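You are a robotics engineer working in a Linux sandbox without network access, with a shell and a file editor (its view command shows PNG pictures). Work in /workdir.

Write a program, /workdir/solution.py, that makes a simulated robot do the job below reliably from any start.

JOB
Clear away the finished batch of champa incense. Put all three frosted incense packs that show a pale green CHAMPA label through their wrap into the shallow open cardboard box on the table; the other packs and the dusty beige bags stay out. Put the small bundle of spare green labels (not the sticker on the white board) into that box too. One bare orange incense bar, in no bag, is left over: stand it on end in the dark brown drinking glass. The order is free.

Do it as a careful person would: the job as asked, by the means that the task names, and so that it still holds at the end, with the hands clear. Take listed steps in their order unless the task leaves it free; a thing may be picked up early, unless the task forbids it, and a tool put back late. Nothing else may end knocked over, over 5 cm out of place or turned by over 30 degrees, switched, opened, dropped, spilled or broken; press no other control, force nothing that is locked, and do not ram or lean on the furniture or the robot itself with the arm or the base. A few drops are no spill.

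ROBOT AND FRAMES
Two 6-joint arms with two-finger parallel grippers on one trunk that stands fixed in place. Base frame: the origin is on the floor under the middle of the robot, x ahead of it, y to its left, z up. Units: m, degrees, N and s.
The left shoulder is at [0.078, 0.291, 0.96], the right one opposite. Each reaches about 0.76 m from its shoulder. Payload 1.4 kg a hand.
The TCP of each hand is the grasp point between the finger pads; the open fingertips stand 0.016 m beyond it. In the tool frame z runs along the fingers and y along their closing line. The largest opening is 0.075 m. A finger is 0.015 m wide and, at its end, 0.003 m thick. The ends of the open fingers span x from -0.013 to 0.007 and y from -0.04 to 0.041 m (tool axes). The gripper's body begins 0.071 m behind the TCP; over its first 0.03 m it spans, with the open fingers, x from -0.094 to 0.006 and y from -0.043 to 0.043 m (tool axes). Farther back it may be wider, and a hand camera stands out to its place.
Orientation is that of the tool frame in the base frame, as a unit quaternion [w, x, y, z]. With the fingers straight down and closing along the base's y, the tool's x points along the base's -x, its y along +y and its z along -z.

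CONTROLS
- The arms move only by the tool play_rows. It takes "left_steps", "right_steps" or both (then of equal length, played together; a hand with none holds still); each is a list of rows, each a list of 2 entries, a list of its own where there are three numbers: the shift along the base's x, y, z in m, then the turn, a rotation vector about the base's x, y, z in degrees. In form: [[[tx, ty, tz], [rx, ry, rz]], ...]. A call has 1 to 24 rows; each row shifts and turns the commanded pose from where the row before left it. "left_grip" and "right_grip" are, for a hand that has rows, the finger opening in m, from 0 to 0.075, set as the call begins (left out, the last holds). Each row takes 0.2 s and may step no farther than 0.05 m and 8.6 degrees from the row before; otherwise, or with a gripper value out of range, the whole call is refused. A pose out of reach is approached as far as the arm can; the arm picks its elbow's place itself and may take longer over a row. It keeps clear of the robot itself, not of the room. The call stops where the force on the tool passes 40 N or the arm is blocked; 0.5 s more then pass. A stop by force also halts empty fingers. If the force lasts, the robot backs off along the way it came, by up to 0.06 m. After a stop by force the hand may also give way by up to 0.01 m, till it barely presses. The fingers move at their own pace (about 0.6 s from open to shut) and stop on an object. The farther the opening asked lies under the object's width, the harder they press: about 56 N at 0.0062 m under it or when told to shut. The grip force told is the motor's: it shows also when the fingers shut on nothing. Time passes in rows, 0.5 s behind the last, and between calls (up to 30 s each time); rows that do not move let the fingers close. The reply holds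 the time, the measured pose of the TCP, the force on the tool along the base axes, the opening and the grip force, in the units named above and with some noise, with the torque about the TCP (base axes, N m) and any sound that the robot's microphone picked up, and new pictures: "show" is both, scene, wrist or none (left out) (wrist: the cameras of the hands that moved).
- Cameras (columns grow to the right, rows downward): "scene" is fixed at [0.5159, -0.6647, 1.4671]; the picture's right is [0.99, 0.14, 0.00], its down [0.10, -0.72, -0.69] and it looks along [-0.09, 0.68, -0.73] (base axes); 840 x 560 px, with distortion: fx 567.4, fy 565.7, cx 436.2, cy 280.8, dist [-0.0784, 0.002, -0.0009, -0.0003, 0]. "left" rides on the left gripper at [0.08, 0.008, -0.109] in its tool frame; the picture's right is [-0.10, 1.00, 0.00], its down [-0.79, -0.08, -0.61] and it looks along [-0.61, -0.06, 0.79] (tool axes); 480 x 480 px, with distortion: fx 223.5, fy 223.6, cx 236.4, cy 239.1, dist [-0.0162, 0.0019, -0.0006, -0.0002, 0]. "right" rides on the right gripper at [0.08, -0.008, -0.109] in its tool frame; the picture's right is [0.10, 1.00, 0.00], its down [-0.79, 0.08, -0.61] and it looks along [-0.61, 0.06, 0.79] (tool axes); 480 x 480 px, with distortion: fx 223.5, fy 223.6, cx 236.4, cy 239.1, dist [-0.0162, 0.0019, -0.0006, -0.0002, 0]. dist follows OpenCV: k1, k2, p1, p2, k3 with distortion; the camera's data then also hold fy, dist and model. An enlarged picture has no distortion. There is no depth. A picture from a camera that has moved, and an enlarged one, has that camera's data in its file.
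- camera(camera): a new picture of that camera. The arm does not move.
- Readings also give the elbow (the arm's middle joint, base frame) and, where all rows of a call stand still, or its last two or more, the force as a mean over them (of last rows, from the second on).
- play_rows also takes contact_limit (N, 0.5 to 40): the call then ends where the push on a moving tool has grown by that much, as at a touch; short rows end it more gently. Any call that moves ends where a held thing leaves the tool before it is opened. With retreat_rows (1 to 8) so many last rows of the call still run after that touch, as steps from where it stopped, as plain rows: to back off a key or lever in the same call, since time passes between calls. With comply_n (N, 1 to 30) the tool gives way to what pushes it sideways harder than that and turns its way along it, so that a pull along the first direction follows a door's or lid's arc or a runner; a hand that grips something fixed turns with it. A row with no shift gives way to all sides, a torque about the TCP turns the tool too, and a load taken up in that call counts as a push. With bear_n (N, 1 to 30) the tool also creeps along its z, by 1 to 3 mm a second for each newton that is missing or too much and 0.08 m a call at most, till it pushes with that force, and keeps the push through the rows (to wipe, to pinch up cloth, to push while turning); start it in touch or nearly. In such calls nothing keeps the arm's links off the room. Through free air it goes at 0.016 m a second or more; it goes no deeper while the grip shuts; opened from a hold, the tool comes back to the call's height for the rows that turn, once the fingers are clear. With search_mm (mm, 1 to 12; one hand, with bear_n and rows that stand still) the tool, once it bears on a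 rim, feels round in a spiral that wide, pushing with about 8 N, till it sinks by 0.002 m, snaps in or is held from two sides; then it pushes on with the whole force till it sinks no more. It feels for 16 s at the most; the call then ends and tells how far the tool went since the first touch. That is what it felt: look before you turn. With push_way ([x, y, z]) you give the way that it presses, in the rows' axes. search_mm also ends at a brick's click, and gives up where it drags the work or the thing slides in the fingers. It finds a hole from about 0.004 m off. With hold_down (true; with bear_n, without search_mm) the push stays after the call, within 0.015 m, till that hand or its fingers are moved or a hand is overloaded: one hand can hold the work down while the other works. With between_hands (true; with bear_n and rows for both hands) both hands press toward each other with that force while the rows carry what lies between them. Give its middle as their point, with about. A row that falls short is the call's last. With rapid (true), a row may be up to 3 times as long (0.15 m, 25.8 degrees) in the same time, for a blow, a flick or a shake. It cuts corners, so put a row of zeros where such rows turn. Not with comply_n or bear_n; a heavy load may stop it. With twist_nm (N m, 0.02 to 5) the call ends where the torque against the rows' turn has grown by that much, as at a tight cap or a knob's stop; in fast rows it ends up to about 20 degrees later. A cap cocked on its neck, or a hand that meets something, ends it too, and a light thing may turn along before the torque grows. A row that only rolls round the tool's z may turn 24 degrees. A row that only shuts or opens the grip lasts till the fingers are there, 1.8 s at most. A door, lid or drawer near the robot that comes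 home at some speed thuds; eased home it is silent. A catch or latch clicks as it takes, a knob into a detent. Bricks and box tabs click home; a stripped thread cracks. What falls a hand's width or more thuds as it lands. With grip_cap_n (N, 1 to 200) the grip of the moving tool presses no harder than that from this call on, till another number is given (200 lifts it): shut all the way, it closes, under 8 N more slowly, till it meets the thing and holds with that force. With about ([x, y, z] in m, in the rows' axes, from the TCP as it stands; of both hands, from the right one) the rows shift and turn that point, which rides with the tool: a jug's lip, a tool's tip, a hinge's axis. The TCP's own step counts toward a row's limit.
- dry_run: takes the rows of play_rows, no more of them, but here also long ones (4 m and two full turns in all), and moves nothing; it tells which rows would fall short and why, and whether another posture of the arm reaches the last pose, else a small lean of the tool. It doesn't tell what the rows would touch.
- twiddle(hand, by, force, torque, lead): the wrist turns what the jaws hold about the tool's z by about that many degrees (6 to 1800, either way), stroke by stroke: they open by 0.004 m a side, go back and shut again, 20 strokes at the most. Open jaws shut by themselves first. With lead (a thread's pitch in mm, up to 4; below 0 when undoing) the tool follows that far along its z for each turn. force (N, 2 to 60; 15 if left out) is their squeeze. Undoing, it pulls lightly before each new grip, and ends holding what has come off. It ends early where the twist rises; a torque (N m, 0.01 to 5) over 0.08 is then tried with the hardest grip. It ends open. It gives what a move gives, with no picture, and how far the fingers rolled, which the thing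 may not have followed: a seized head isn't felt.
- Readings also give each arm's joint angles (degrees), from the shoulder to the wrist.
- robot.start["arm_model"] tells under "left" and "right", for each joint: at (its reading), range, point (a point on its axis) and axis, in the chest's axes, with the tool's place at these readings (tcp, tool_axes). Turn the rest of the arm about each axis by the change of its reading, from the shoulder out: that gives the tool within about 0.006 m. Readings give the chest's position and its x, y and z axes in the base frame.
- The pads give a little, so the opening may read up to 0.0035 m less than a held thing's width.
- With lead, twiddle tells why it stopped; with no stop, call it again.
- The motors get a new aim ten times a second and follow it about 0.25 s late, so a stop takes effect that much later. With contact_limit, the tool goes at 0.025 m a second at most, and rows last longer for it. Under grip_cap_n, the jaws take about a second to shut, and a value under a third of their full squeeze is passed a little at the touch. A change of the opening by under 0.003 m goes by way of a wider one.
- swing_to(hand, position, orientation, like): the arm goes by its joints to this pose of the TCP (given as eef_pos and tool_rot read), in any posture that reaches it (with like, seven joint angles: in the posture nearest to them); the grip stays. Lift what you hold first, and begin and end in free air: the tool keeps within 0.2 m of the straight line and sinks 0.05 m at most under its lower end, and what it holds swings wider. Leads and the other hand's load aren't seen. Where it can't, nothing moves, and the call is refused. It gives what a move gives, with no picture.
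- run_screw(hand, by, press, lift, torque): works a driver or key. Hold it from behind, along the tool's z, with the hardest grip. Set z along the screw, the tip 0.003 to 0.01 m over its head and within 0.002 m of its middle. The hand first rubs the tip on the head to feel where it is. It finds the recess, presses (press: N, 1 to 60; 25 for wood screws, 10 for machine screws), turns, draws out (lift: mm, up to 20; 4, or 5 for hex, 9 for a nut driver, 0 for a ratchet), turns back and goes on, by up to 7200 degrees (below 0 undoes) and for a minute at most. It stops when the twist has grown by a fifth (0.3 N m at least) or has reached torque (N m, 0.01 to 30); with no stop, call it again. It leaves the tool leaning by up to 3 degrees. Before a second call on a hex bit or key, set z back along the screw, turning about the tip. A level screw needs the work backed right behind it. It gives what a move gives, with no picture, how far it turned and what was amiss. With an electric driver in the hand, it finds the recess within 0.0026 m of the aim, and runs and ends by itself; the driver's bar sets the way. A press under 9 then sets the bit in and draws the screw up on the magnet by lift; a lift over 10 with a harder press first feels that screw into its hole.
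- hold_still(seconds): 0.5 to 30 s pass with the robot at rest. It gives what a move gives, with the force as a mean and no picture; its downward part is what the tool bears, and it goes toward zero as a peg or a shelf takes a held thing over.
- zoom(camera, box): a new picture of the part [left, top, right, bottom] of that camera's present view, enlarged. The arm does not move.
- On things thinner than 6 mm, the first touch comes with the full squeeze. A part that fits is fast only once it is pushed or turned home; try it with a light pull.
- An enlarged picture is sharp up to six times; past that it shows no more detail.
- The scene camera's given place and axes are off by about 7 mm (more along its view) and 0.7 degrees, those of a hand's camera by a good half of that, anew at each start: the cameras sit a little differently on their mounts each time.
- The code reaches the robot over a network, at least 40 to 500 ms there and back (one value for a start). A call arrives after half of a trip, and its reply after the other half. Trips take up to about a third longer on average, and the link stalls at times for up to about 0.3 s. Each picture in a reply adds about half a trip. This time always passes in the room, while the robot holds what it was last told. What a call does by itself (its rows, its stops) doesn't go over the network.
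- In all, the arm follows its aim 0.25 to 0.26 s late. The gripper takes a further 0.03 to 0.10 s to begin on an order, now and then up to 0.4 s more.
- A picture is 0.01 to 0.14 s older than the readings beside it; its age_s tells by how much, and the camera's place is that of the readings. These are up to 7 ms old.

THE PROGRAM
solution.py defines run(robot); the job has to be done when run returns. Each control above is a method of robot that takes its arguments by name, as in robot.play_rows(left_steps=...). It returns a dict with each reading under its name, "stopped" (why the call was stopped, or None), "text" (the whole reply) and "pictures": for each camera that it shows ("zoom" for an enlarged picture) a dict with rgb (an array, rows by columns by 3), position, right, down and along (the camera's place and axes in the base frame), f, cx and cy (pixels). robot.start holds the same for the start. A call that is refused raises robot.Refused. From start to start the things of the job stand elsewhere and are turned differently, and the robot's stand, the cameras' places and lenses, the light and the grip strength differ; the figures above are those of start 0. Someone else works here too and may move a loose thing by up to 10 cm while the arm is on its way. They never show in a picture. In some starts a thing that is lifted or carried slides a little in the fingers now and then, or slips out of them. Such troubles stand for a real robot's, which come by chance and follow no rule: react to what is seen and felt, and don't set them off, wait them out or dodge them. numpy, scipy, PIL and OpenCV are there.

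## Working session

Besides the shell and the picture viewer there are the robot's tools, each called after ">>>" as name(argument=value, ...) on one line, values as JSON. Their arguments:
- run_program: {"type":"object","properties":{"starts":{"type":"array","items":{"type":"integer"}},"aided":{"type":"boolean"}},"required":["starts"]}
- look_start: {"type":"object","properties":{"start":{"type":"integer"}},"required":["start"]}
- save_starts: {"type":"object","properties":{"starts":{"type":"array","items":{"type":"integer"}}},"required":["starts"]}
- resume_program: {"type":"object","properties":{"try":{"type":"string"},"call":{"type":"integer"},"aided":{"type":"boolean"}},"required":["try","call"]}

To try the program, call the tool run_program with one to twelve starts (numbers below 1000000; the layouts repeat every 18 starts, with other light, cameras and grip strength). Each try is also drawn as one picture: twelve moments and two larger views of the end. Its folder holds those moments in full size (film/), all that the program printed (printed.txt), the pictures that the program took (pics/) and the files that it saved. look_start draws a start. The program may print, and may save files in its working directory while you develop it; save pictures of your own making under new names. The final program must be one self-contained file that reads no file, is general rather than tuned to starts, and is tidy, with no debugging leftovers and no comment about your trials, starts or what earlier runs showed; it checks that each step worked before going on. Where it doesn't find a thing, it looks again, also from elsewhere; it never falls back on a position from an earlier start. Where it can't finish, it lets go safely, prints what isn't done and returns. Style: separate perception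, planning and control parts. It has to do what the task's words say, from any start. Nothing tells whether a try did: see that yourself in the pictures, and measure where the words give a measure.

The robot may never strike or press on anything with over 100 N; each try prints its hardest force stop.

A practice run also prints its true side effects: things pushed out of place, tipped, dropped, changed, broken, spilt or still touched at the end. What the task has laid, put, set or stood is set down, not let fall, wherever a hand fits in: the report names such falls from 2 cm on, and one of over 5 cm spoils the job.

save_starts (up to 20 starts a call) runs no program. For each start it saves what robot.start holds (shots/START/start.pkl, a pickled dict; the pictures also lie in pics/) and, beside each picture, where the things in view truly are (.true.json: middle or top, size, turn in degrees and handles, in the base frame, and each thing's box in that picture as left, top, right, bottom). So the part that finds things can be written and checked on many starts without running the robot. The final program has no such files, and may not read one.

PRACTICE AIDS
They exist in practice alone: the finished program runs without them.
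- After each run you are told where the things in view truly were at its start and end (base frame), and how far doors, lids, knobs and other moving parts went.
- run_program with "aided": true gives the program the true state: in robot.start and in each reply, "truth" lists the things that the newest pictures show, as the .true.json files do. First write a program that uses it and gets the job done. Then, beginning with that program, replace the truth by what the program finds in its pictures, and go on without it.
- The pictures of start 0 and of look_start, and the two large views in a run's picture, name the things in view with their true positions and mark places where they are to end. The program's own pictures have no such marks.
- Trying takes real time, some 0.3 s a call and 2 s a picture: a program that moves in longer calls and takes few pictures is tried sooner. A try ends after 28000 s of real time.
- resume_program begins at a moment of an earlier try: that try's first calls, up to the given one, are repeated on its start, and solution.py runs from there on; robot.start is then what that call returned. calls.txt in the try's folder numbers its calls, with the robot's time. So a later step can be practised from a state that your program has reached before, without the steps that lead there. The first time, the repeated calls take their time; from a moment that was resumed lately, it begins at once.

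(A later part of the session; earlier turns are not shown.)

>>> run_program(starts=[36,37,38,39,41,43,44,45,48,49,50,53], aided=true)

```text
start 36: the program ran to its end; ended at 237 s after 105 calls; force stops 2, the hardest at 40 N; side effects: pack champa was dropped, not set down; incense pack was let fall 11 cm into its place; picture: runs/008_start36/film.png
truly, at the start (base frame, m): incense bar middle [0.47, 0.02, 0.755], turned -90.0 degrees; tumbler top [0.627, -0.043, 0.754], turned -157.0 degrees; incense pack middle [0.362, 0.083, 0.757], turned 84.0 degrees; order box top [0.414, -0.216, 0.754], turned -19.0 degrees; incense pack middle [0.486, 0.152, 0.758], turned -97.0 degrees; bundle of champa labels middle [0.686, 0.141, 0.755], turned 19.0 degrees; incense pack middle [0.472, 0.192, 0.757], turned -97.0 degrees; tape strip middle [0.3, 0.035, 0.75], turned -90.0 degrees; tape strip middle [0.3, -0.021, 0.75], turned -84.0 degrees; open order box middle [0.414, -0.216, 0.785], turned -19.0 degrees; incense pack middle [0.465, 0.263, 0.757], turned -107.0 degrees; label slip middle [0.529, 0.065, 0.751]; incense pack middle [0.469, 0.302, 0.763], turned -106.0 degrees; incense pack middle [0.465, 0.342, 0.761], turned -106.0 degrees; dark brown glass tumbler middle [0.627, -0.043, 0.813], turned -157.0 degrees
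truly, at the end (base frame, m): incense bar middle [0.631, -0.045, 0.839], turned 91.0 degrees; tumbler top [0.627, -0.043, 0.754], turned -157.0 degrees; incense pack middle [0.38, -0.208, 0.761], turned 160.0 degrees; order box top [0.416, -0.218, 0.754], turned -20.0 degrees; incense pack middle [0.463, -0.04, 0.758], turned -113.0 degrees; bundle of champa labels middle [0.686, 0.141, 0.755], turned 19.0 degrees; incense pack middle [0.36, 0.205, 0.757], turned -96.0 degrees; packing tape roll middle [0.437, -0.471, 0.774], turned -90.0 degrees; open order box middle [0.416, -0.218, 0.785], turned -20.0 degrees; incense pack middle [0.465, 0.342, 0.761], turned -106.0 degrees; incense pack middle [0.469, 0.302, 0.763], turned -106.0 degrees; incense pack middle [0.465, 0.263, 0.757], turned -107.0 degrees
The pack needs another try: stopped in row 2 (left hand): the force on the tool passed its limit at 40 N (the readings are from after the stop); the commanded pose is now the measured one.
The pack needs another try: stopped in row 2 (left hand): the force on the tool passed its limit at 40 N (the readings are from after the stop); the commanded pose is now the measured one.
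The pack needs another try: stopped in row 9 (right hand): the held thing left the tool; the commanded pose is now the measured one.
Not done: pack.
Not done: bundle.

start 37: the program ran to its end; ended at 51 s after 13 calls; force stops 1, the hardest at 40 N; side effects: none; picture: runs/008_start37/film.png
truly, at the start (base frame, m): incense bar middle [0.382, 0.004, 0.755], turned 78.0 degrees; tumbler top [0.61, -0.081, 0.754], turned 108.0 degrees; incense pack middle [0.428, 0.115, 0.757], turned -96.0 degrees; order box top [0.38, -0.164, 0.754], turned 97.0 degrees; incense pack middle [0.436, 0.151, 0.758], turned -97.0 degrees; bundle of champa labels middle [0.624, 0.135, 0.755], turned 121.0 degrees; incense pack middle [0.422, 0.192, 0.757], turned -97.0 degrees; open order box middle [0.38, -0.164, 0.785], turned 97.0 degrees; tape strip middle [0.25, 0.035, 0.75], turned -90.0 degrees; incense pack middle [0.415, 0.263, 0.757], turned -107.0 degrees; incense pack middle [0.419, 0.302, 0.763], turned -106.0 degrees; label slip middle [0.479, 0.065, 0.751]; dark brown glass tumbler middle [0.61, -0.081, 0.813], turned 108.0 degrees; incense pack middle [0.415, 0.342, 0.761], turned -106.0 degrees; packing tape roll middle [0.387, -0.471, 0.774], turned -90.0 degrees; sealed bundle of cellophane bags middle [0.404, 0.421, 0.752]
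truly, at the end (base frame, m): incense bar middle [0.382, 0.004, 0.755], turned 78.0 degrees; tumbler top [0.61, -0.081, 0.754], turned 108.0 degrees; incense pack middle [0.428, 0.115, 0.757], turned -96.0 degrees; order box top [0.38, -0.164, 0.754], turned 97.0 degrees; incense pack middle [0.436, 0.151, 0.758], turned -97.0 degrees; bundle of champa labels middle [0.624, 0.135, 0.755], turned 121.0 degrees; incense pack middle [0.422, 0.192, 0.757], turned -97.0 degrees; packing tape roll middle [0.387, -0.471, 0.774], turned -90.0 degrees; new cellophane bag middle [0.399, 0.427, 0.755]; sealed bundle of cellophane bags middle [0.404, 0.421, 0.752]; crumpled empty bag middle [0.398, 0.552, 0.762]; incense pack middle [0.415, 0.342, 0.761], turned -106.0 degrees; incense pack middle [0.419, 0.302, 0.763], turned -106.0 degrees; crumpled empty bag middle [0.459, 0.482, 0.757]; incense pack middle [0.415, 0.263, 0.757], turned -107.0 degrees; open order box middle [0.38, -0.164, 0.785], turned 97.0 degrees
The bar needs another try: stopped in row 2 (right hand): the force on the tool passed its limit at 40 N (the readings are from after the stop); the commanded pose is now the measured one.
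^^^^^^^^^^^^^^^^^^^^^^^^^^^^^^^^^^^^^^^^^^^^^^^^^^^^^^
  File "solution.py", line 1502, in follow
    self._play(steps, grips or {}, show if part is calls[-1] else "none")
    ~~~~~~~~~~^^^^^^^^^^^^^^^^^^^^^^^^^^^^^^^^^^^^^^^^^^^^^^^^^^^^^^^^^^^
  File "solution.py", line 1559, in _play
    raise Trouble(self.reply["stopped"] or "a pose is out of reach")
<run_path>.Trouble: a pose is out of reach

start 38: the program ran to its end; ended at 169 s after 68 calls; force stops 0; side effects: none; picture: runs/008_start38/film.png
truly, at the start (base frame, m): incense bar middle [0.376, 0.066, 0.755], turned 102.0 degrees; tumbler top [0.562, -0.054, 0.754], turned 102.0 degrees; incense pack middle [0.333, 0.128, 0.757], turned 91.0 degrees; order box top [0.357, -0.158, 0.754], turned 166.0 degrees; incense pack middle [0.436, 0.201, 0.758], turned -97.0 degrees; bundle of champa labels middle [0.598, 0.204, 0.755], turned 106.0 degrees; incense pack middle [0.422, 0.242, 0.757], turned -97.0 degrees; open order box middle [0.357, -0.158, 0.785], turned 166.0 degrees; tape strip middle [0.25, 0.085, 0.75], turned -90.0 degrees; tape strip middle [0.25, 0.029, 0.75], turned -84.0 degrees; label slip middle [0.479, 0.115, 0.751]; incense pack middle [0.415, 0.313, 0.757], turned -107.0 degrees; incense pack middle [0.419, 0.352, 0.763], turned -106.0 degrees; dark brown glass tumbler middle [0.562, -0.054, 0.813], turned 102.0 degrees; incense pack middle [0.415, 0.392, 0.761], turned -106.0 degrees; packing tape roll middle [0.387, -0.421, 0.774], turned -90.0 degrees
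truly, at the end (base frame, m): incense bar middle [0.56, -0.058, 0.839], turned 26.0 degrees; tumbler top [0.562, -0.054, 0.754], turned 102.0 degrees; incense pack middle [0.322, -0.142, 0.761], turned 164.0 degrees; order box top [0.362, -0.159, 0.754], turned 166.0 degrees; incense pack middle [0.436, 0.201, 0.758], turned -97.0 degrees; bundle of champa labels middle [0.598, 0.204, 0.755], turned 106.0 degrees; incense pack middle [0.438, 0.242, 0.757], turned -96.0 degrees; packing tape roll middle [0.387, -0.421, 0.774], turned -90.0 degrees; new cellophane bag middle [0.399, 0.477, 0.755]; sealed bundle of cellophane bags middle [0.404, 0.471, 0.752]; incense pack middle [0.415, 0.392, 0.761], turned -106.0 degrees; incense pack middle [0.419, 0.352, 0.763], turned -106.0 degrees; crumpled empty bag middle [0.398, 0.602, 0.762]; incense pack middle [0.415, 0.313, 0.757], turned -107.0 degrees; crumpled empty bag middle [0.459, 0.532, 0.757]; open order box middle [0.362, -0.159, 0.785], turned 166.0 degrees
The pack needs another try: it is not where it was seen.
The pack needs another try: the fingers have not got down beside it.
The pack needs another try: it is not where it was seen.
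Not done: pack.
Not done: bundle.

start 39: the program ran to its end; ended at 282 s after 109 calls; force stops 2, the hardest at 40 N; side effects: none; picture: runs/008_start39/film.png
truly, at the start (base frame, m): incense bar middle [0.503, 0.063, 0.755], turned -85.0 degrees; tumbler top [0.686, -0.047, 0.754], turned 85.0 degrees; incense pack middle [0.478, 0.165, 0.757], turned -96.0 degrees; order box top [0.402, -0.206, 0.754], turned 89.0 degrees; incense pack middle [0.486, 0.201, 0.758], turned -97.0 degrees; bundle of champa labels middle [0.655, 0.187, 0.755], turned -20.0 degrees; incense pack middle [0.472, 0.242, 0.757], turned -97.0 degrees; open order box middle [0.402, -0.206, 0.785], turned 89.0 degrees; label slip middle [0.529, 0.115, 0.751]; incense pack middle [0.465, 0.313, 0.757], turned -107.0 degrees; incense pack middle [0.469, 0.352, 0.763], turned -106.0 degrees; incense pack middle [0.465, 0.392, 0.761], turned -106.0 degrees; sealed bundle of cellophane bags middle [0.454, 0.471, 0.752]; new cellophane bag middle [0.449, 0.477, 0.755]
truly, at the end (base frame, m): incense bar middle [0.692, -0.043, 0.839], turned 90.0 degrees; incense pack middle [0.478, 0.165, 0.757], turned -96.0 degrees; order box top [0.402, -0.206, 0.754], turned 89.0 degrees; incense pack middle [0.401, -0.235, 0.762], turned 89.0 degrees; bundle of champa labels middle [0.655, 0.187, 0.755], turned -20.0 degrees; incense pack middle [0.472, 0.244, 0.757], turned -97.0 degrees; packing tape roll middle [0.437, -0.421, 0.774], turned -90.0 degrees; new cellophane bag middle [0.449, 0.477, 0.755]; sealed bundle of cellophane bags middle [0.454, 0.471, 0.752]; incense pack middle [0.465, 0.392, 0.761], turned -106.0 degrees; incense pack middle [0.469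, 0.352, 0.763], turned -106.0 degrees; crumpled empty bag middle [0.448, 0.602, 0.762]; incense pack middle [0.465, 0.313, 0.757], turned -107.0 degrees; open order box middle [0.402, -0.206, 0.785], turned 89.0 degrees; crumpled empty bag middle [0.509, 0.532, 0.757]; new cellophane bag middle [0.488, -0.625, 0.75]
The pack needs another try: it is not where it was seen.
The pack needs another try: stopped in row 2 (left hand): the force on the tool passed its limit at 40 N (the readings are from after the stop); the commanded pose is now the measured one.
The pack needs another try: stopped in row 2 (left hand): the force on the tool passed its limit at 40 N (the readings are from after the stop); the commanded pose is now the measured one.
Not done: pack.
Not done: bundle.

start 41: the program ran to its end; ended at 116 s after 42 calls; force stops 0; side effects: none; picture: runs/008_start41/film.png
truly, at the start (base frame, m): incense bar middle [0.47, 0.02, 0.755], turned -90.0 degrees; tumbler top [0.656, -0.073, 0.754], turned -81.0 degrees; incense pack middle [0.478, 0.115, 0.757], turned -96.0 degrees; order box top [0.47, -0.169, 0.754], turned 9.0 degrees; incense pack middle [0.486, 0.151, 0.758], turned -97.0 degrees; bundle of champa labels middle [0.691, 0.136, 0.755], turned -24.0 degrees; incense pack middle [0.472, 0.192, 0.757], turned -97.0 degrees; tape strip middle [0.3, 0.035, 0.75], turned -90.0 degrees; tape strip middle [0.3, -0.021, 0.75], turned -84.0 degrees; open order box middle [0.47, -0.169, 0.785], turned 9.0 degrees; incense pack middle [0.465, 0.263, 0.757], turned -107.0 degrees; incense pack middle [0.469, 0.302, 0.763], turned -106.0 degrees; label slip middle [0.529, 0.065, 0.751]; incense pack middle [0.465, 0.342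, 0.761], turned -106.0 degrees; sealed bundle of cellophane bags middle [0.454, 0.421, 0.752]; new cellophane bag middle [0.449, 0.427, 0.755]
truly, at the end (base frame, m): incense bar middle [0.664, -0.075, 0.839], turned 50.0 degrees; incense pack middle [0.478, 0.115, 0.757], turned -96.0 degrees; order box top [0.47, -0.169, 0.754], turned 9.0 degrees; incense pack middle [0.486, 0.151, 0.758], turned -97.0 degrees; bundle of champa labels middle [0.645, 0.155, 0.755], turned -25.0 degrees; incense pack middle [0.472, 0.192, 0.757], turned -97.0 degrees; pino incense bar middle [0.74, 0.055, 0.756], turned -82.0 degrees; dusty pino bag middle [0.755, 0.049, 0.757]; pino incense bar middle [0.745, 0.039, 0.756], turned -82.0 degrees; small steel bowl middle [0.66, 0.238, 0.77], turned -90.0 degrees; pino label slip middle [0.794, 0.054, 0.762]; canela incense bar middle [0.84, 0.123, 0.756], turned -79.0 degrees; canela incense bar middle [0.845, 0.109, 0.756], turned -79.0 degrees; dusty canela bag middle [0.855, 0.119, 0.757]; palo santo incense bar middle [0.839, 0.204, 0.758], turned -63.0 degrees; palo santo incense bar middle [0.849, 0.189, 0.758], turned -63.0 degrees
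The bundle needs another try: the fingers have not closed on it.
, start, pose) + lead}, **options)
           ~~~~~~~~~~~^^^^^^^^^^^^^^^^^^^^^^^^^^^^^^^^^^^^^^^^^^^^^^^^^^^^^^^
  File "solution.py", line 1497, in follow
    rows = {hand: self._rows(hand, path) for hand, path in paths.items()}
                  ~~~~~~~~~~^^^^^^^^^^^^
  File "solution.py", line 1537, in _rows
    raise Trouble("a pose is out of reach")
<run_path>.Trouble: a pose is out of reach

start 43: the program ran to its end; ended at 171 s after 59 calls; force stops 1, the hardest at 40 N; side effects: none; picture: runs/008_start43/film.png
truly, at the start (base frame, m): incense bar middle [0.304, 0.036, 0.755], turned 2.0 degrees; tumbler top [0.631, -0.11, 0.754], turned 118.0 degrees; incense pack middle [0.428, 0.115, 0.757], turned -96.0 degrees; order box top [0.392, -0.246, 0.754], turned 19.0 degrees; incense pack middle [0.436, 0.151, 0.758], turned -97.0 degrees; bundle of champa labels middle [0.613, 0.139, 0.755], turned 158.0 degrees; incense pack middle [0.422, 0.192, 0.757], turned -97.0 degrees; tape strip middle [0.25, 0.035, 0.75], turned -90.0 degrees; open order box middle [0.392, -0.246, 0.785], turned 19.0 degrees; tape strip middle [0.25, -0.021, 0.75], turned -84.0 degrees; label slip middle [0.479, 0.065, 0.751]; incense pack middle [0.415, 0.263, 0.757], turned -107.0 degrees; incense pack middle [0.419, 0.302, 0.763], turned -106.0 degrees; incense pack middle [0.415, 0.342, 0.761], turned -106.0 degrees; packing tape roll middle [0.387, -0.471, 0.774], turned -90.0 degrees; dark brown glass tumbler middle [0.631, -0.11, 0.813], turned 118.0 degrees
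truly, at the end (base frame, m): incense bar middle [0.638, -0.107, 0.839], turned -43.0 degrees; tumbler top [0.631, -0.11, 0.754], turned 118.0 degrees; incense pack middle [0.428, 0.115, 0.757], turned -96.0 degrees; order box top [0.392, -0.252, 0.754], turned 19.0 degrees; incense pack middle [0.436, 0.151, 0.758], turned -97.0 degrees; bundle of champa labels middle [0.344, -0.192, 0.759], turned 108.0 degrees; incense pack middle [0.422, 0.192, 0.757], turned -97.0 degrees; packing tape roll middle [0.387, -0.471, 0.774], turned -90.0 degrees; new cellophane bag middle [0.399, 0.427, 0.755]; sealed bundle of cellophane bags middle [0.404, 0.421, 0.752]; incense pack middle [0.415, 0.342, 0.761], turned -106.0 degrees; incense pack middle [0.419, 0.302, 0.763], turned -106.0 degrees; open order box middle [0.392, -0.252, 0.785], turned 19.0 degrees; crumpled empty bag middle [0.459, 0.482, 0.757]; incense pack middle [0.415, 0.263, 0.757], turned -107.0 degrees; new cellophane bag middle [0.438, -0.675, 0.75]
The pack needs another try: it is not where it was seen.
The pack needs another try: stopped in row 2 (left hand): the force on the tool passed its limit at 40 N (the readings are from after the stop); the commanded pose is now the measured one.
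The pack needs another try: it is not where it was seen.
Not done: pack.

start 44: the program ran to its end; ended at 35 s after 13 calls; force stops 1, the hardest at 40 N; side effects: none; picture: runs/008_start44/film.png
truly, at the start (base frame, m): incense bar middle [0.417, 0.062, 0.755], turned 122.0 degrees; tumbler top [0.638, 0.019, 0.754], turned -179.0 degrees; incense pack middle [0.478, 0.165, 0.757], turned -96.0 degrees; order box top [0.421, -0.167, 0.754], turned -109.0 degrees; incense pack middle [0.486, 0.201, 0.758], turned -97.0 degrees; bundle of champa labels middle [0.691, 0.198, 0.755], turned -100.0 degrees; incense pack middle [0.472, 0.242, 0.757], turned -97.0 degrees; tape strip middle [0.3, 0.085, 0.75], turned -90.0 degrees; open order box middle [0.421, -0.167, 0.785], turned -109.0 degrees; label slip middle [0.529, 0.115, 0.751]; incense pack middle [0.465, 0.313, 0.757], turned -107.0 degrees; incense pack middle [0.469, 0.352, 0.763], turned -106.0 degrees; incense pack middle [0.465, 0.392, 0.761], turned -106.0 degrees; dark brown glass tumbler middle [0.638, 0.019, 0.813], turned -179.0 degrees; packing tape roll middle [0.437, -0.421, 0.774], turned -90.0 degrees
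truly, at the end (base frame, m): incense bar middle [0.417, 0.062, 0.755], turned 122.0 degrees; tumbler top [0.638, 0.019, 0.754], turned -179.0 degrees; incense pack middle [0.478, 0.165, 0.757], turned -96.0 degrees; order box top [0.421, -0.167, 0.754], turned -109.0 degrees; incense pack middle [0.486, 0.201, 0.758], turned -97.0 degrees; bundle of champa labels middle [0.691, 0.198, 0.755], turned -100.0 degrees; incense pack middle [0.472, 0.242, 0.757], turned -97.0 degrees; packing tape roll middle [0.437, -0.421, 0.774], turned -90.0 degrees; new cellophane bag middle [0.449, 0.477, 0.755]; sealed bundle of cellophane bags middle [0.454, 0.471, 0.752]; incense pack middle [0.465, 0.392, 0.761], turned -106.0 degrees; crumpled empty bag middle [0.448, 0.602, 0.762]; incense pack middle [0.469, 0.352, 0.763], turned -106.0 degrees; incense pack middle [0.465, 0.313, 0.757], turned -107.0 degrees; crumpled empty bag middle [0.509, 0.532, 0.757]; open order box middle [0.421, -0.167, 0.785], turned -109.0 degrees
The bar needs another try: stopped in row 2 (left hand): the force on the tool passed its limit at 40 N (the readings are from after the stop); the commanded pose is now the measured one.
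^^^^^^^^^^^^^^^^^^^^^^^^^^^^^^^^^^^^^^^^^^^^^^^^^^^^^^
  File "solution.py", line 1502, in follow
    self._play(steps, grips or {}, show if part is calls[-1] else "none")
    ~~~~~~~~~~^^^^^^^^^^^^^^^^^^^^^^^^^^^^^^^^^^^^^^^^^^^^^^^^^^^^^^^^^^^
  File "solution.py", line 1559, in _play
    raise Trouble(self.reply["stopped"] or "a pose is out of reach")
<run_path>.Trouble: a pose is out of reach

start 45: the program ran to its end; ended at 238 s after 97 calls; force stops 2, the hardest at 40 N; side effects: none; picture: runs/008_start45/film.png
truly, at the start (base frame, m): incense bar middle [0.42, 0.02, 0.755], turned -90.0 degrees; tumbler top [0.607, -0.058, 0.754], turned -11.0 degrees; incense pack middle [0.335, 0.074, 0.757], turned -85.0 degrees; order box top [0.457, -0.269, 0.754], turned -89.0 degrees; incense pack middle [0.436, 0.151, 0.758], turned -97.0 degrees; bundle of champa labels middle [0.589, 0.148, 0.755], turned 16.0 degrees; incense pack middle [0.422, 0.192, 0.757], turned -97.0 degrees; new cellophane bag middle [0.399, 0.427, 0.755]; tape strip middle [0.25, -0.021, 0.75], turned -84.0 degrees; sealed bundle of cellophane bags middle [0.404, 0.421, 0.752]; crumpled empty bag middle [0.398, 0.552, 0.762]; incense pack middle [0.415, 0.342, 0.761], turned -106.0 degrees; open order box middle [0.457, -0.269, 0.785], turned -89.0 degrees; crumpled empty bag middle [0.459, 0.482, 0.757]; incense pack middle [0.419, 0.302, 0.763], turned -106.0 degrees; incense pack middle [0.415, 0.263, 0.757], turned -107.0 degrees
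truly, at the end (base frame, m): incense bar middle [0.61, -0.063, 0.839], turned -90.0 degrees; tumbler top [0.607, -0.058, 0.754], turned -11.0 degrees; incense pack middle [0.46, -0.305, 0.761], turned -89.0 degrees; order box top [0.457, -0.273, 0.754], turned -89.0 degrees; incense pack middle [0.436, 0.151, 0.758], turned -97.0 degrees; bundle of champa labels middle [0.291, -0.092, 0.755], turned -80.0 degrees; incense pack middle [0.422, 0.192, 0.757], turned -97.0 degrees; packing tape roll middle [0.387, -0.471, 0.774], turned -90.0 degrees; new cellophane bag middle [0.399, 0.427, 0.755]; sealed bundle of cellophane bags middle [0.404, 0.421, 0.752]; crumpled empty bag middle [0.398, 0.552, 0.762]; incense pack middle [0.415, 0.342, 0.761], turned -106.0 degrees; incense pack middle [0.419, 0.302, 0.763], turned -106.0 degrees; crumpled empty bag middle [0.459, 0.482, 0.757]; incense pack middle [0.415, 0.263, 0.757], turned -107.0 degrees; open order box middle [0.457, -0.273, 0.785], turned -89.0 degrees
The bundle needs another try: stopped in row 2 (left hand): the force on the tool passed its limit at 40 N (the readings are from after the stop); the commanded pose is now the measured one.
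The pack needs another try: it is not where it was seen.
The pack needs another try: stopped in row 2 (left hand): the force on the tool passed its limit at 40 N (the readings are from after the stop); the commanded pose is now the measured one.
Not done: pack.
Not done: bundle.

start 48: the program ran to its end; ended at 134 s after 48 calls; force stops 0; side effects: none; picture: runs/008_start48/film.png
truly, at the start (base frame, m): incense bar middle [0.396, 0.025, 0.755], turned -115.0 degrees; tumbler top [0.673, -0.054, 0.754], turned -27.0 degrees; incense pack middle [0.478, 0.115, 0.757], turned -96.0 degrees; order box top [0.443, -0.171, 0.754], turned -88.0 degrees; incense pack middle [0.486, 0.151, 0.758], turned -97.0 degrees; bundle of champa labels middle [0.616, 0.063, 0.755], turned 44.0 degrees; incense pack middle [0.472, 0.192, 0.757], turned -97.0 degrees; open order box middle [0.443, -0.171, 0.785], turned -88.0 degrees; incense pack middle [0.465, 0.263, 0.757], turned -107.0 degrees; incense pack middle [0.469, 0.302, 0.763], turned -106.0 degrees; label slip middle [0.529, 0.065, 0.751]; incense pack middle [0.465, 0.342, 0.761], turned -106.0 degrees; sealed bundle of cellophane bags middle [0.454, 0.421, 0.752]; new cellophane bag middle [0.449, 0.427, 0.755]; small steel bowl middle [0.66, 0.238, 0.77], turned -90.0 degrees
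truly, at the end (base frame, m): incense bar middle [0.675, -0.052, 0.839], turned 74.0 degrees; incense pack middle [0.478, 0.115, 0.757], turned -96.0 degrees; order box top [0.443, -0.171, 0.754], turned -88.0 degrees; incense pack middle [0.49, 0.157, 0.758], turned -97.0 degrees; bundle of champa labels middle [0.616, 0.063, 0.755], turned 44.0 degrees; incense pack middle [0.474, 0.2, 0.757], turned -97.0 degrees; packing tape roll middle [0.437, -0.471, 0.774], turned -90.0 degrees; new cellophane bag middle [0.449, 0.427, 0.755]; sealed bundle of cellophane bags middle [0.454, 0.421, 0.752]; crumpled empty bag middle [0.448, 0.552, 0.762]; incense pack middle [0.465, 0.342, 0.761], turned -106.0 degrees; incense pack middle [0.469, 0.302, 0.763], turned -106.0 degrees; crumpled empty bag middle [0.509, 0.482, 0.757]; incense pack middle [0.465, 0.263, 0.757], turned -107.0 degrees; open order box middle [0.443, -0.171, 0.785], turned -88.0 degrees
The pack needs another try: the fingers have not got down beside it.
The pack needs another try: the fingers have not got down beside it.
The pack needs another try: the fingers have not got down beside it.
Not done: pack.
Not done: bundle.

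start 49: the program ran to its end; ended at 202 s after 84 calls; force stops 0; side effects: none; picture: runs/008_start49/film.png
truly, at the start (base frame, m): incense bar middle [0.371, 0.032, 0.755], turned -90.0 degrees; tumbler top [0.597, -0.093, 0.754], turned 38.0 degrees; incense pack middle [0.428, 0.115, 0.757], turned -96.0 degrees; order box top [0.413, -0.128, 0.754], turned 4.0 degrees; incense pack middle [0.436, 0.151, 0.758], turned -97.0 degrees; bundle of champa labels middle [0.555, 0.046, 0.755], turned -72.0 degrees; incense pack middle [0.422, 0.192, 0.757], turned -97.0 degrees; tape strip middle [0.25, 0.035, 0.75], turned -90.0 degrees; tape strip middle [0.25, -0.021, 0.75], turned -84.0 degrees; open order box middle [0.413, -0.128, 0.785], turned 4.0 degrees; label slip middle [0.479, 0.065, 0.751]; incense pack middle [0.415, 0.263, 0.757], turned -107.0 degrees; incense pack middle [0.419, 0.302, 0.763], turned -106.0 degrees; incense pack middle [0.415, 0.342, 0.761], turned -106.0 degrees; dark brown glass tumbler middle [0.597, -0.093, 0.813], turned 38.0 degrees; sealed bundle of cellophane bags middle [0.404, 0.421, 0.752]
truly, at the end (base frame, m): incense bar middle [0.599, -0.085, 0.839], turned 109.0 degrees; tumbler top [0.597, -0.093, 0.754], turned 38.0 degrees; incense pack middle [0.441, -0.148, 0.761], turned 3.0 degrees; order box top [0.412, -0.13, 0.754], turned 4.0 degrees; incense pack middle [0.382, -0.148, 0.762], turned -177.0 degrees; bundle of champa labels middle [0.397, -0.134, 0.776], turned 6.0 degrees; incense pack middle [0.421, -0.111, 0.781], turned -171.0 degrees; packing tape roll middle [0.387, -0.471, 0.774], turned -90.0 degrees; new cellophane bag middle [0.399, 0.427, 0.755]; sealed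 bundle of cellophane bags middle [0.404, 0.421, 0.752]; incense pack middle [0.415, 0.342, 0.761], turned -106.0 degrees; incense pack middle [0.419, 0.302, 0.763], turned -106.0 degrees; incense pack middle [0.415, 0.263, 0.757], turned -107.0 degrees; new cellophane bag middle [0.438, -0.675, 0.75]; mobile phone middle [0.525, -0.565, 0.754], turned -82.0 degrees

start 50: the program ran to its end; ended at 171 s after 60 calls; force stops 2, the hardest at 40 N; side effects: none; picture: runs/008_start50/film.png
truly, at the start (base frame, m): incense bar middle [0.368, 0.106, 0.755], turned -91.0 degrees; incense pack middle [0.428, 0.165, 0.757], turned -96.0 degrees; order box top [0.44, -0.144, 0.754], turned 180.0 degrees; incense pack middle [0.436, 0.201, 0.758], turned -97.0 degrees; bundle of champa labels middle [0.52, 0.038, 0.755], turned -98.0 degrees; incense pack middle [0.422, 0.242, 0.757], turned -97.0 degrees; tape strip middle [0.25, 0.085, 0.75], turned -90.0 degrees; tape strip middle [0.25, 0.029, 0.75], turned -84.0 degrees; open order box middle [0.44, -0.144, 0.785], turned 180.0 degrees; label slip middle [0.479, 0.115, 0.75]; incense pack middle [0.415, 0.313, 0.757], turned -107.0 degrees; incense pack middle [0.419, 0.352, 0.763], turned -106.0 degrees; incense pack middle [0.415, 0.392, 0.761], turned -106.0 degrees; dark brown glass tumbler middle [0.615, -0.016, 0.813], turned -80.0 degrees; small steel bowl middle [0.61, 0.288, 0.77], turned -90.0 degrees; sealed bundle of cellophane bags middle [0.404, 0.471, 0.752]
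truly, at the end (base frame, m): incense bar middle [0.611, -0.017, 0.839], turned -146.0 degrees; incense pack middle [0.428, 0.164, 0.757], turned -96.0 degrees; order box top [0.44, -0.144, 0.754], turned 180.0 degrees; incense pack middle [0.328, 0.21, 0.758], turned -95.0 degrees; bundle of champa labels middle [0.52, 0.038, 0.755], turned -98.0 degrees; incense pack middle [0.426, 0.242, 0.757], turned -97.0 degrees; packing tape roll middle [0.387, -0.421, 0.774], turned -90.0 degrees; new cellophane bag middle [0.399, 0.477, 0.755]; sealed bundle of cellophane bags middle [0.404, 0.471, 0.752]; incense pack middle [0.415, 0.392, 0.761], turned -106.0 degrees; incense pack middle [0.419, 0.352, 0.763], turned -106.0 degrees; incense pack middle [0.415, 0.313, 0.757], turned -107.0 degrees; crumpled empty bag middle [0.398, 0.602, 0.762]; crumpled empty bag middle [0.459, 0.532, 0.757]; new cellophane bag middle [0.438, -0.625, 0.75]; mobile phone middle [0.525, -0.515, 0.754], turned -82.0 degrees
The pack needs another try: it is not where it was seen.
The pack needs another try: stopped in row 2 (left hand): the force on the tool passed its limit at 40 N (the readings are from after the stop); the commanded pose is now the measured one.
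The pack needs another try: stopped in row 2 (left hand): the force on the tool passed its limit at 40 N (the readings are from after the stop); the commanded pose is now the measured one.
Not done: pack.
Not done: bundle.

start 53: the program ran to its end; ended at 153 s after 62 calls; force stops 2, the hardest at 40 N; side effects: pack champa is still touched; picture: runs/008_start53/film.png
truly, at the start (base frame, m): incense bar middle [0.375, 0.012, 0.755], turned -110.0 degrees; tumbler top [0.63, -0.128, 0.754], turned -55.0 degrees; incense pack middle [0.428, 0.115, 0.757], turned -96.0 degrees; order box top [0.395, -0.252, 0.754], turned -99.0 degrees; incense pack middle [0.436, 0.151, 0.758], turned -97.0 degrees; bundle of champa labels middle [0.566, 0.065, 0.755], turned 66.0 degrees; incense pack middle [0.422, 0.192, 0.757], turned -97.0 degrees; tape strip middle [0.25, 0.035, 0.75], turned -90.0 degrees; open order box middle [0.395, -0.252, 0.785], turned -99.0 degrees; tape strip middle [0.25, -0.021, 0.75], turned -84.0 degrees; incense pack middle [0.415, 0.263, 0.757], turned -107.0 degrees; label slip middle [0.479, 0.065, 0.751]; incense pack middle [0.419, 0.302, 0.763], turned -106.0 degrees; incense pack middle [0.415, 0.342, 0.761], turned -106.0 degrees; packing tape roll middle [0.387, -0.471, 0.774], turned -90.0 degrees; dark brown glass tumbler middle [0.63, -0.128, 0.813], turned -55.0 degrees
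truly, at the end (base frame, m): incense bar middle [0.642, -0.134, 0.839], turned 75.0 degrees; tumbler top [0.63, -0.128, 0.754], turned -55.0 degrees; incense pack middle [0.396, -0.219, 0.761], turned -95.0 degrees; order box top [0.404, -0.244, 0.754], turned -99.0 degrees; incense pack middle [0.323, 0.077, 0.758], turned 174.0 degrees; bundle of champa labels middle [0.566, 0.065, 0.755], turned 66.0 degrees; incense pack middle [0.422, 0.192, 0.757], turned -97.0 degrees; tape strip middle [0.25, 0.035, 0.75], turned -90.0 degrees; tape strip middle [0.25, -0.021, 0.75], turned -84.0 degrees; label slip middle [0.479, 0.065, 0.75]; incense pack middle [0.415, 0.263, 0.757], turned -107.0 degrees; incense pack middle [0.419, 0.302, 0.763], turned -106.0 degrees; incense pack middle [0.415, 0.342, 0.761], turned -106.0 degrees; open order box middle [0.404, -0.244, 0.785], turned -99.0 degrees; packing tape roll middle [0.387, -0.471, 0.774], turned -90.0 degrees; small steel bowl middle [0.61, 0.238, 0.77], turned -90.0 degrees
The pack needs another try: stopped in row 2 (left hand): the force on the tool passed its limit at 40 N (the readings are from after the stop); the commanded pose is now the measured one.
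 if part is calls[-1] else "none")
    ~~~~~~~~~~^^^^^^^^^^^^^^^^^^^^^^^^^^^^^^^^^^^^^^^^^^^^^^^^^^^^^^^^^^^
  File "solution.py", line 1559, in _play
    raise Trouble(self.reply["stopped"] or "a pose is out of reach")
<run_path>.Trouble: stopped in row 2 (left hand): the force on the tool passed its limit at 40 N (the readings are from after the stop); the commanded pose is now the measured one
```

```bash
cd /workdir; ls; ls runs | tail -20; wc -l src/*; cat src/00_head.py src/10_geometry.py
```

```text
dev
pics
runs
shots
solution.py
src
start0
007_start28
007_start29
007_start30
007_start31
007_start32
007_start33
007_start34
007_start35
008_start36
008_start37
008_start38
008_start39
008_start41
008_start43
008_start44
008_start45
008_start48
008_start49
008_start50
008_start53
   18 src/00_head.py
  141 src/10_geometry.py
  286 src/20_views.py
  452 src/30_things.py
  157 src/35_survey.py
  404 src/40_planning.py
  103 src/50_control.py
  237 src/60_job.py
 1798 total
"""Clear away a batch of champa incense.

The three CHAMPA packs and the bundle of spare labels go into the cardboard box, and the bare
bar is stood on end in the glass.  The file has five parts: geometry, perception, planning,
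control and the job itself.  Lengths are in metres and angles in radians unless a name says
otherwise; all poses are in the robot's base frame.
"""
import itertools
from dataclasses import dataclass, field, replace

import cv2
import numpy as np
from scipy import ndimage
from scipy.optimize import least_squares
from scipy.spatial.transform import Rotation

cv2.setNumThreads(1)

# ======================================================================================
# Geometry: the robot's build and the sizes of the things
# ======================================================================================

DEG = np.pi / 180
UP = np.array([0.0, 0.0, 1.0])
HANDS = ("left", "right")
SIDE = {"left": 1, "right": -1}

TABLE_Z = 0.75
STAND_EDGE = 0.15                            # the robot's own stand reaches this far ahead
WORK_AREA = (0.14, 0.86, -0.50, 0.44)        # x0, x1, y0, y1: what the arms can get at

MAX_OPENING = 0.075
FINGER_TIP = 0.016                           # how far the fingertips stand beyond the TCP
# A finger's cross-sections in the tool frame: z, x from, x to, thickness.
FINGER_SECTIONS = np.array([(0.016, -0.006, 0.004, 0.002), (0.0, -0.013, 0.006, 0.006),
                            (-0.02, -0.032, 0.007, 0.012), (-0.04, -0.06, 0.007, 0.019),
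                            (-0.055, -0.094, 0.007, 0.024), (-0.075, -0.094, 0.007, 0.024)])
HAND_CAMERA = np.array([0.088, 0.0, -0.119])
SHOULDER = np.array([0.06, 0.3, 0.96])       # the left arm's first axis; the right is opposite
SHOULDER_OFFSET = 0.02
UPPER_ARM = 0.264
FOREARM = (0.245, 0.06)
WRIST_LINK = 0.074
WRIST_IN_TOOL = np.array([-0.044, 0.0, -0.1662])


def unit(angle):
    """The level unit vector(s) at this heading."""
    return np.stack([np.cos(angle), np.sin(angle)], -1)


def at_height(places, z):
    places = np.asarray(places, float)[..., :2]
    return np.concatenate([places, np.broadcast_to(z, places.shape[:-1])[..., None]], -1)


def wrap(angle, period=2 * np.pi):
    return (angle + period / 2) % period - period / 2


def turn(vector):
    """Rotation matrix of a rotation vector."""
    return Rotation.from_rotvec(vector).as_matrix()


def turn_between(first, second):
    """The rotation vector, in base axes, that takes one orientation to another."""
    return Rotation.from_matrix(second @ first.T).as_rotvec()


def tool_axes(heading, pitch=0.0, roll=0.0):
    """A tool that points down with its camera behind it, leaning ahead and then to the left."""
    angles = np.stack(np.broadcast_arrays(heading, -np.asarray(pitch, float), roll), -1)
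    matrices = Rotation.from_euler("ZYX", angles.reshape(-1, 3)).as_matrix()
    return (matrices * [-1, 1, -1]).reshape(angles.shape[:-1] + (3, 3))


def read_pose(reply, hand):
    w, x, y, z = reply[hand + "_tool_rot"]
    return np.array(reply[hand + "_eef_pos"], float), Rotation.from_quat([x, y, z, w]).as_matrix()


def between(first, second, count):
    return np.linspace(np.asarray(first, float), np.asarray(second, float), count)


def dot(first, second):
    return (first * second).sum(-1)


def arm_joints(hand, position, axes):
    """The six joint angles for the tool pose(s), elbow up; NaN where out of reach."""
    side, x, z = SIDE[hand], axes[..., 0], axes[..., 2]
    wrist = position + axes @ WRIST_IN_TOOL - SHOULDER * [1, side, 1]
    swing = np.arctan2(wrist[..., 1], wrist[..., 0])
    out, across = at_height(unit(swing), 0), at_height(unit(swing + np.pi / 2), 0)
    slope = np.arctan2(z[..., 2], dot(z, out))
    far = dot(wrist, out) - WRIST_LINK * np.cos(slope) - SHOULDER_OFFSET
    high = wrist[..., 2] - WRIST_LINK * np.sin(slope)
    span = np.hypot(far, high)
    with np.errstate(invalid="ignore"):
        upper = np.arctan2(high, far) + np.arccos(
            (UPPER_ARM ** 2 + span ** 2 - np.hypot(*FOREARM) ** 2) / (2 * UPPER_ARM * span))
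    fore = (np.arctan2(high - UPPER_ARM * np.sin(upper), far - UPPER_ARM * np.cos(upper))
            - np.arctan2(*FOREARM[::-1]))
    under = np.sin(slope)[..., None] * out - np.cos(slope)[..., None] * UP
    roll = np.arctan2(dot(np.cross(under, x), z), dot(under, x))
    yaw = np.arcsin(np.clip(dot(z, across), -1, 1))
    return np.stack([-side * swing, np.pi / 2 - upper, upper - fore, wrap(fore - slope),
                     np.pi / 2 + side * yaw, -side * roll], -1)


def arm_pose(hand, joints):
    """The tool's position and axes at the joint angles."""
    side = SIDE[hand]
    swing, lift, bend, pitch, yaw, roll = np.moveaxis(np.asarray(joints)[..., None], -2, 0)
    out, across = (at_height(unit(a - side * swing[..., 0]), 0) for a in (0, np.pi / 2))

    def sloping(angle):
        return np.cos(angle) * out + np.sin(angle) * UP

    fore = np.pi / 2 - lift - bend
    link, under = sloping(fore - pitch), sloping(fore - pitch - np.pi / 2)
    wrist = (SHOULDER * [1, side, 1] + SHOULDER_OFFSET * out + UPPER_ARM * sloping(np.pi / 2 - lift)
             + FOREARM[0] * sloping(fore) + FOREARM[1] * sloping(fore + np.pi / 2) + WRIST_LINK * link)
    z = np.sin(yaw) * link - side * np.cos(yaw) * across
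    sideways = np.sin(yaw) * across + side * np.cos(yaw) * link
    x = np.cos(roll) * under - side * np.sin(roll) * sideways
    y = np.cos(roll) * sideways + side * np.sin(roll) * under
    axes = np.stack([x, y, z], -1)
    return wrist - axes @ WRIST_IN_TOOL, axes


def finger_rings(opening, side):
    """The corners of one finger's cross-sections in the tool frame."""
    inner = side * opening / 2
    return np.array([[(a, inner, z), (b, inner, z), (b, inner + side * t, z), (a, inner + side * t, z)]
                     for z, a, b, t in FINGER_SECTIONS])


def arm_spheres(reply, hand):
    """Spheres (x, y, z, radius) that enclose an arm and its hand as they now stand."""
    position, axes = read_pose(reply, hand)
    shoulder = SHOULDER * [1, SIDE[hand], 1]
    elbow = np.array(reply[hand + "_elbow"])
    reach = reply[hand + "_grip_width"] / 2
    in_tool = [(-0.044, 0, -0.24, 0.07), (-0.044, 0, -0.166, 0.1), (-0.044, 0, -0.1, 0.078),
               (0.03, 0, -0.122, 0.026), (0.06, 0, -0.122, 0.026), (*HAND_CAMERA, 0.032)]
    for side in (-1, 1):
        in_tool += [(-0.002, side * (reach + 0.003), 0.004, 0.016),
                    (-0.013, side * (reach + 0.006), -0.02, 0.026),
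                    (-0.016, side * (reach + 0.011), -0.052, 0.032),
                    (-0.066, side * (reach + 0.011), -0.062, 0.036)]
    spheres = np.array(in_tool)
    spheres[:, :3] = position + spheres[:, :3] @ axes.T
    links = np.vstack([between(shoulder, elbow, 6), between(elbow, spheres[0, :3], 7)])
    return np.vstack([spheres, np.c_[links, np.full(len(links), 0.075)]])
```

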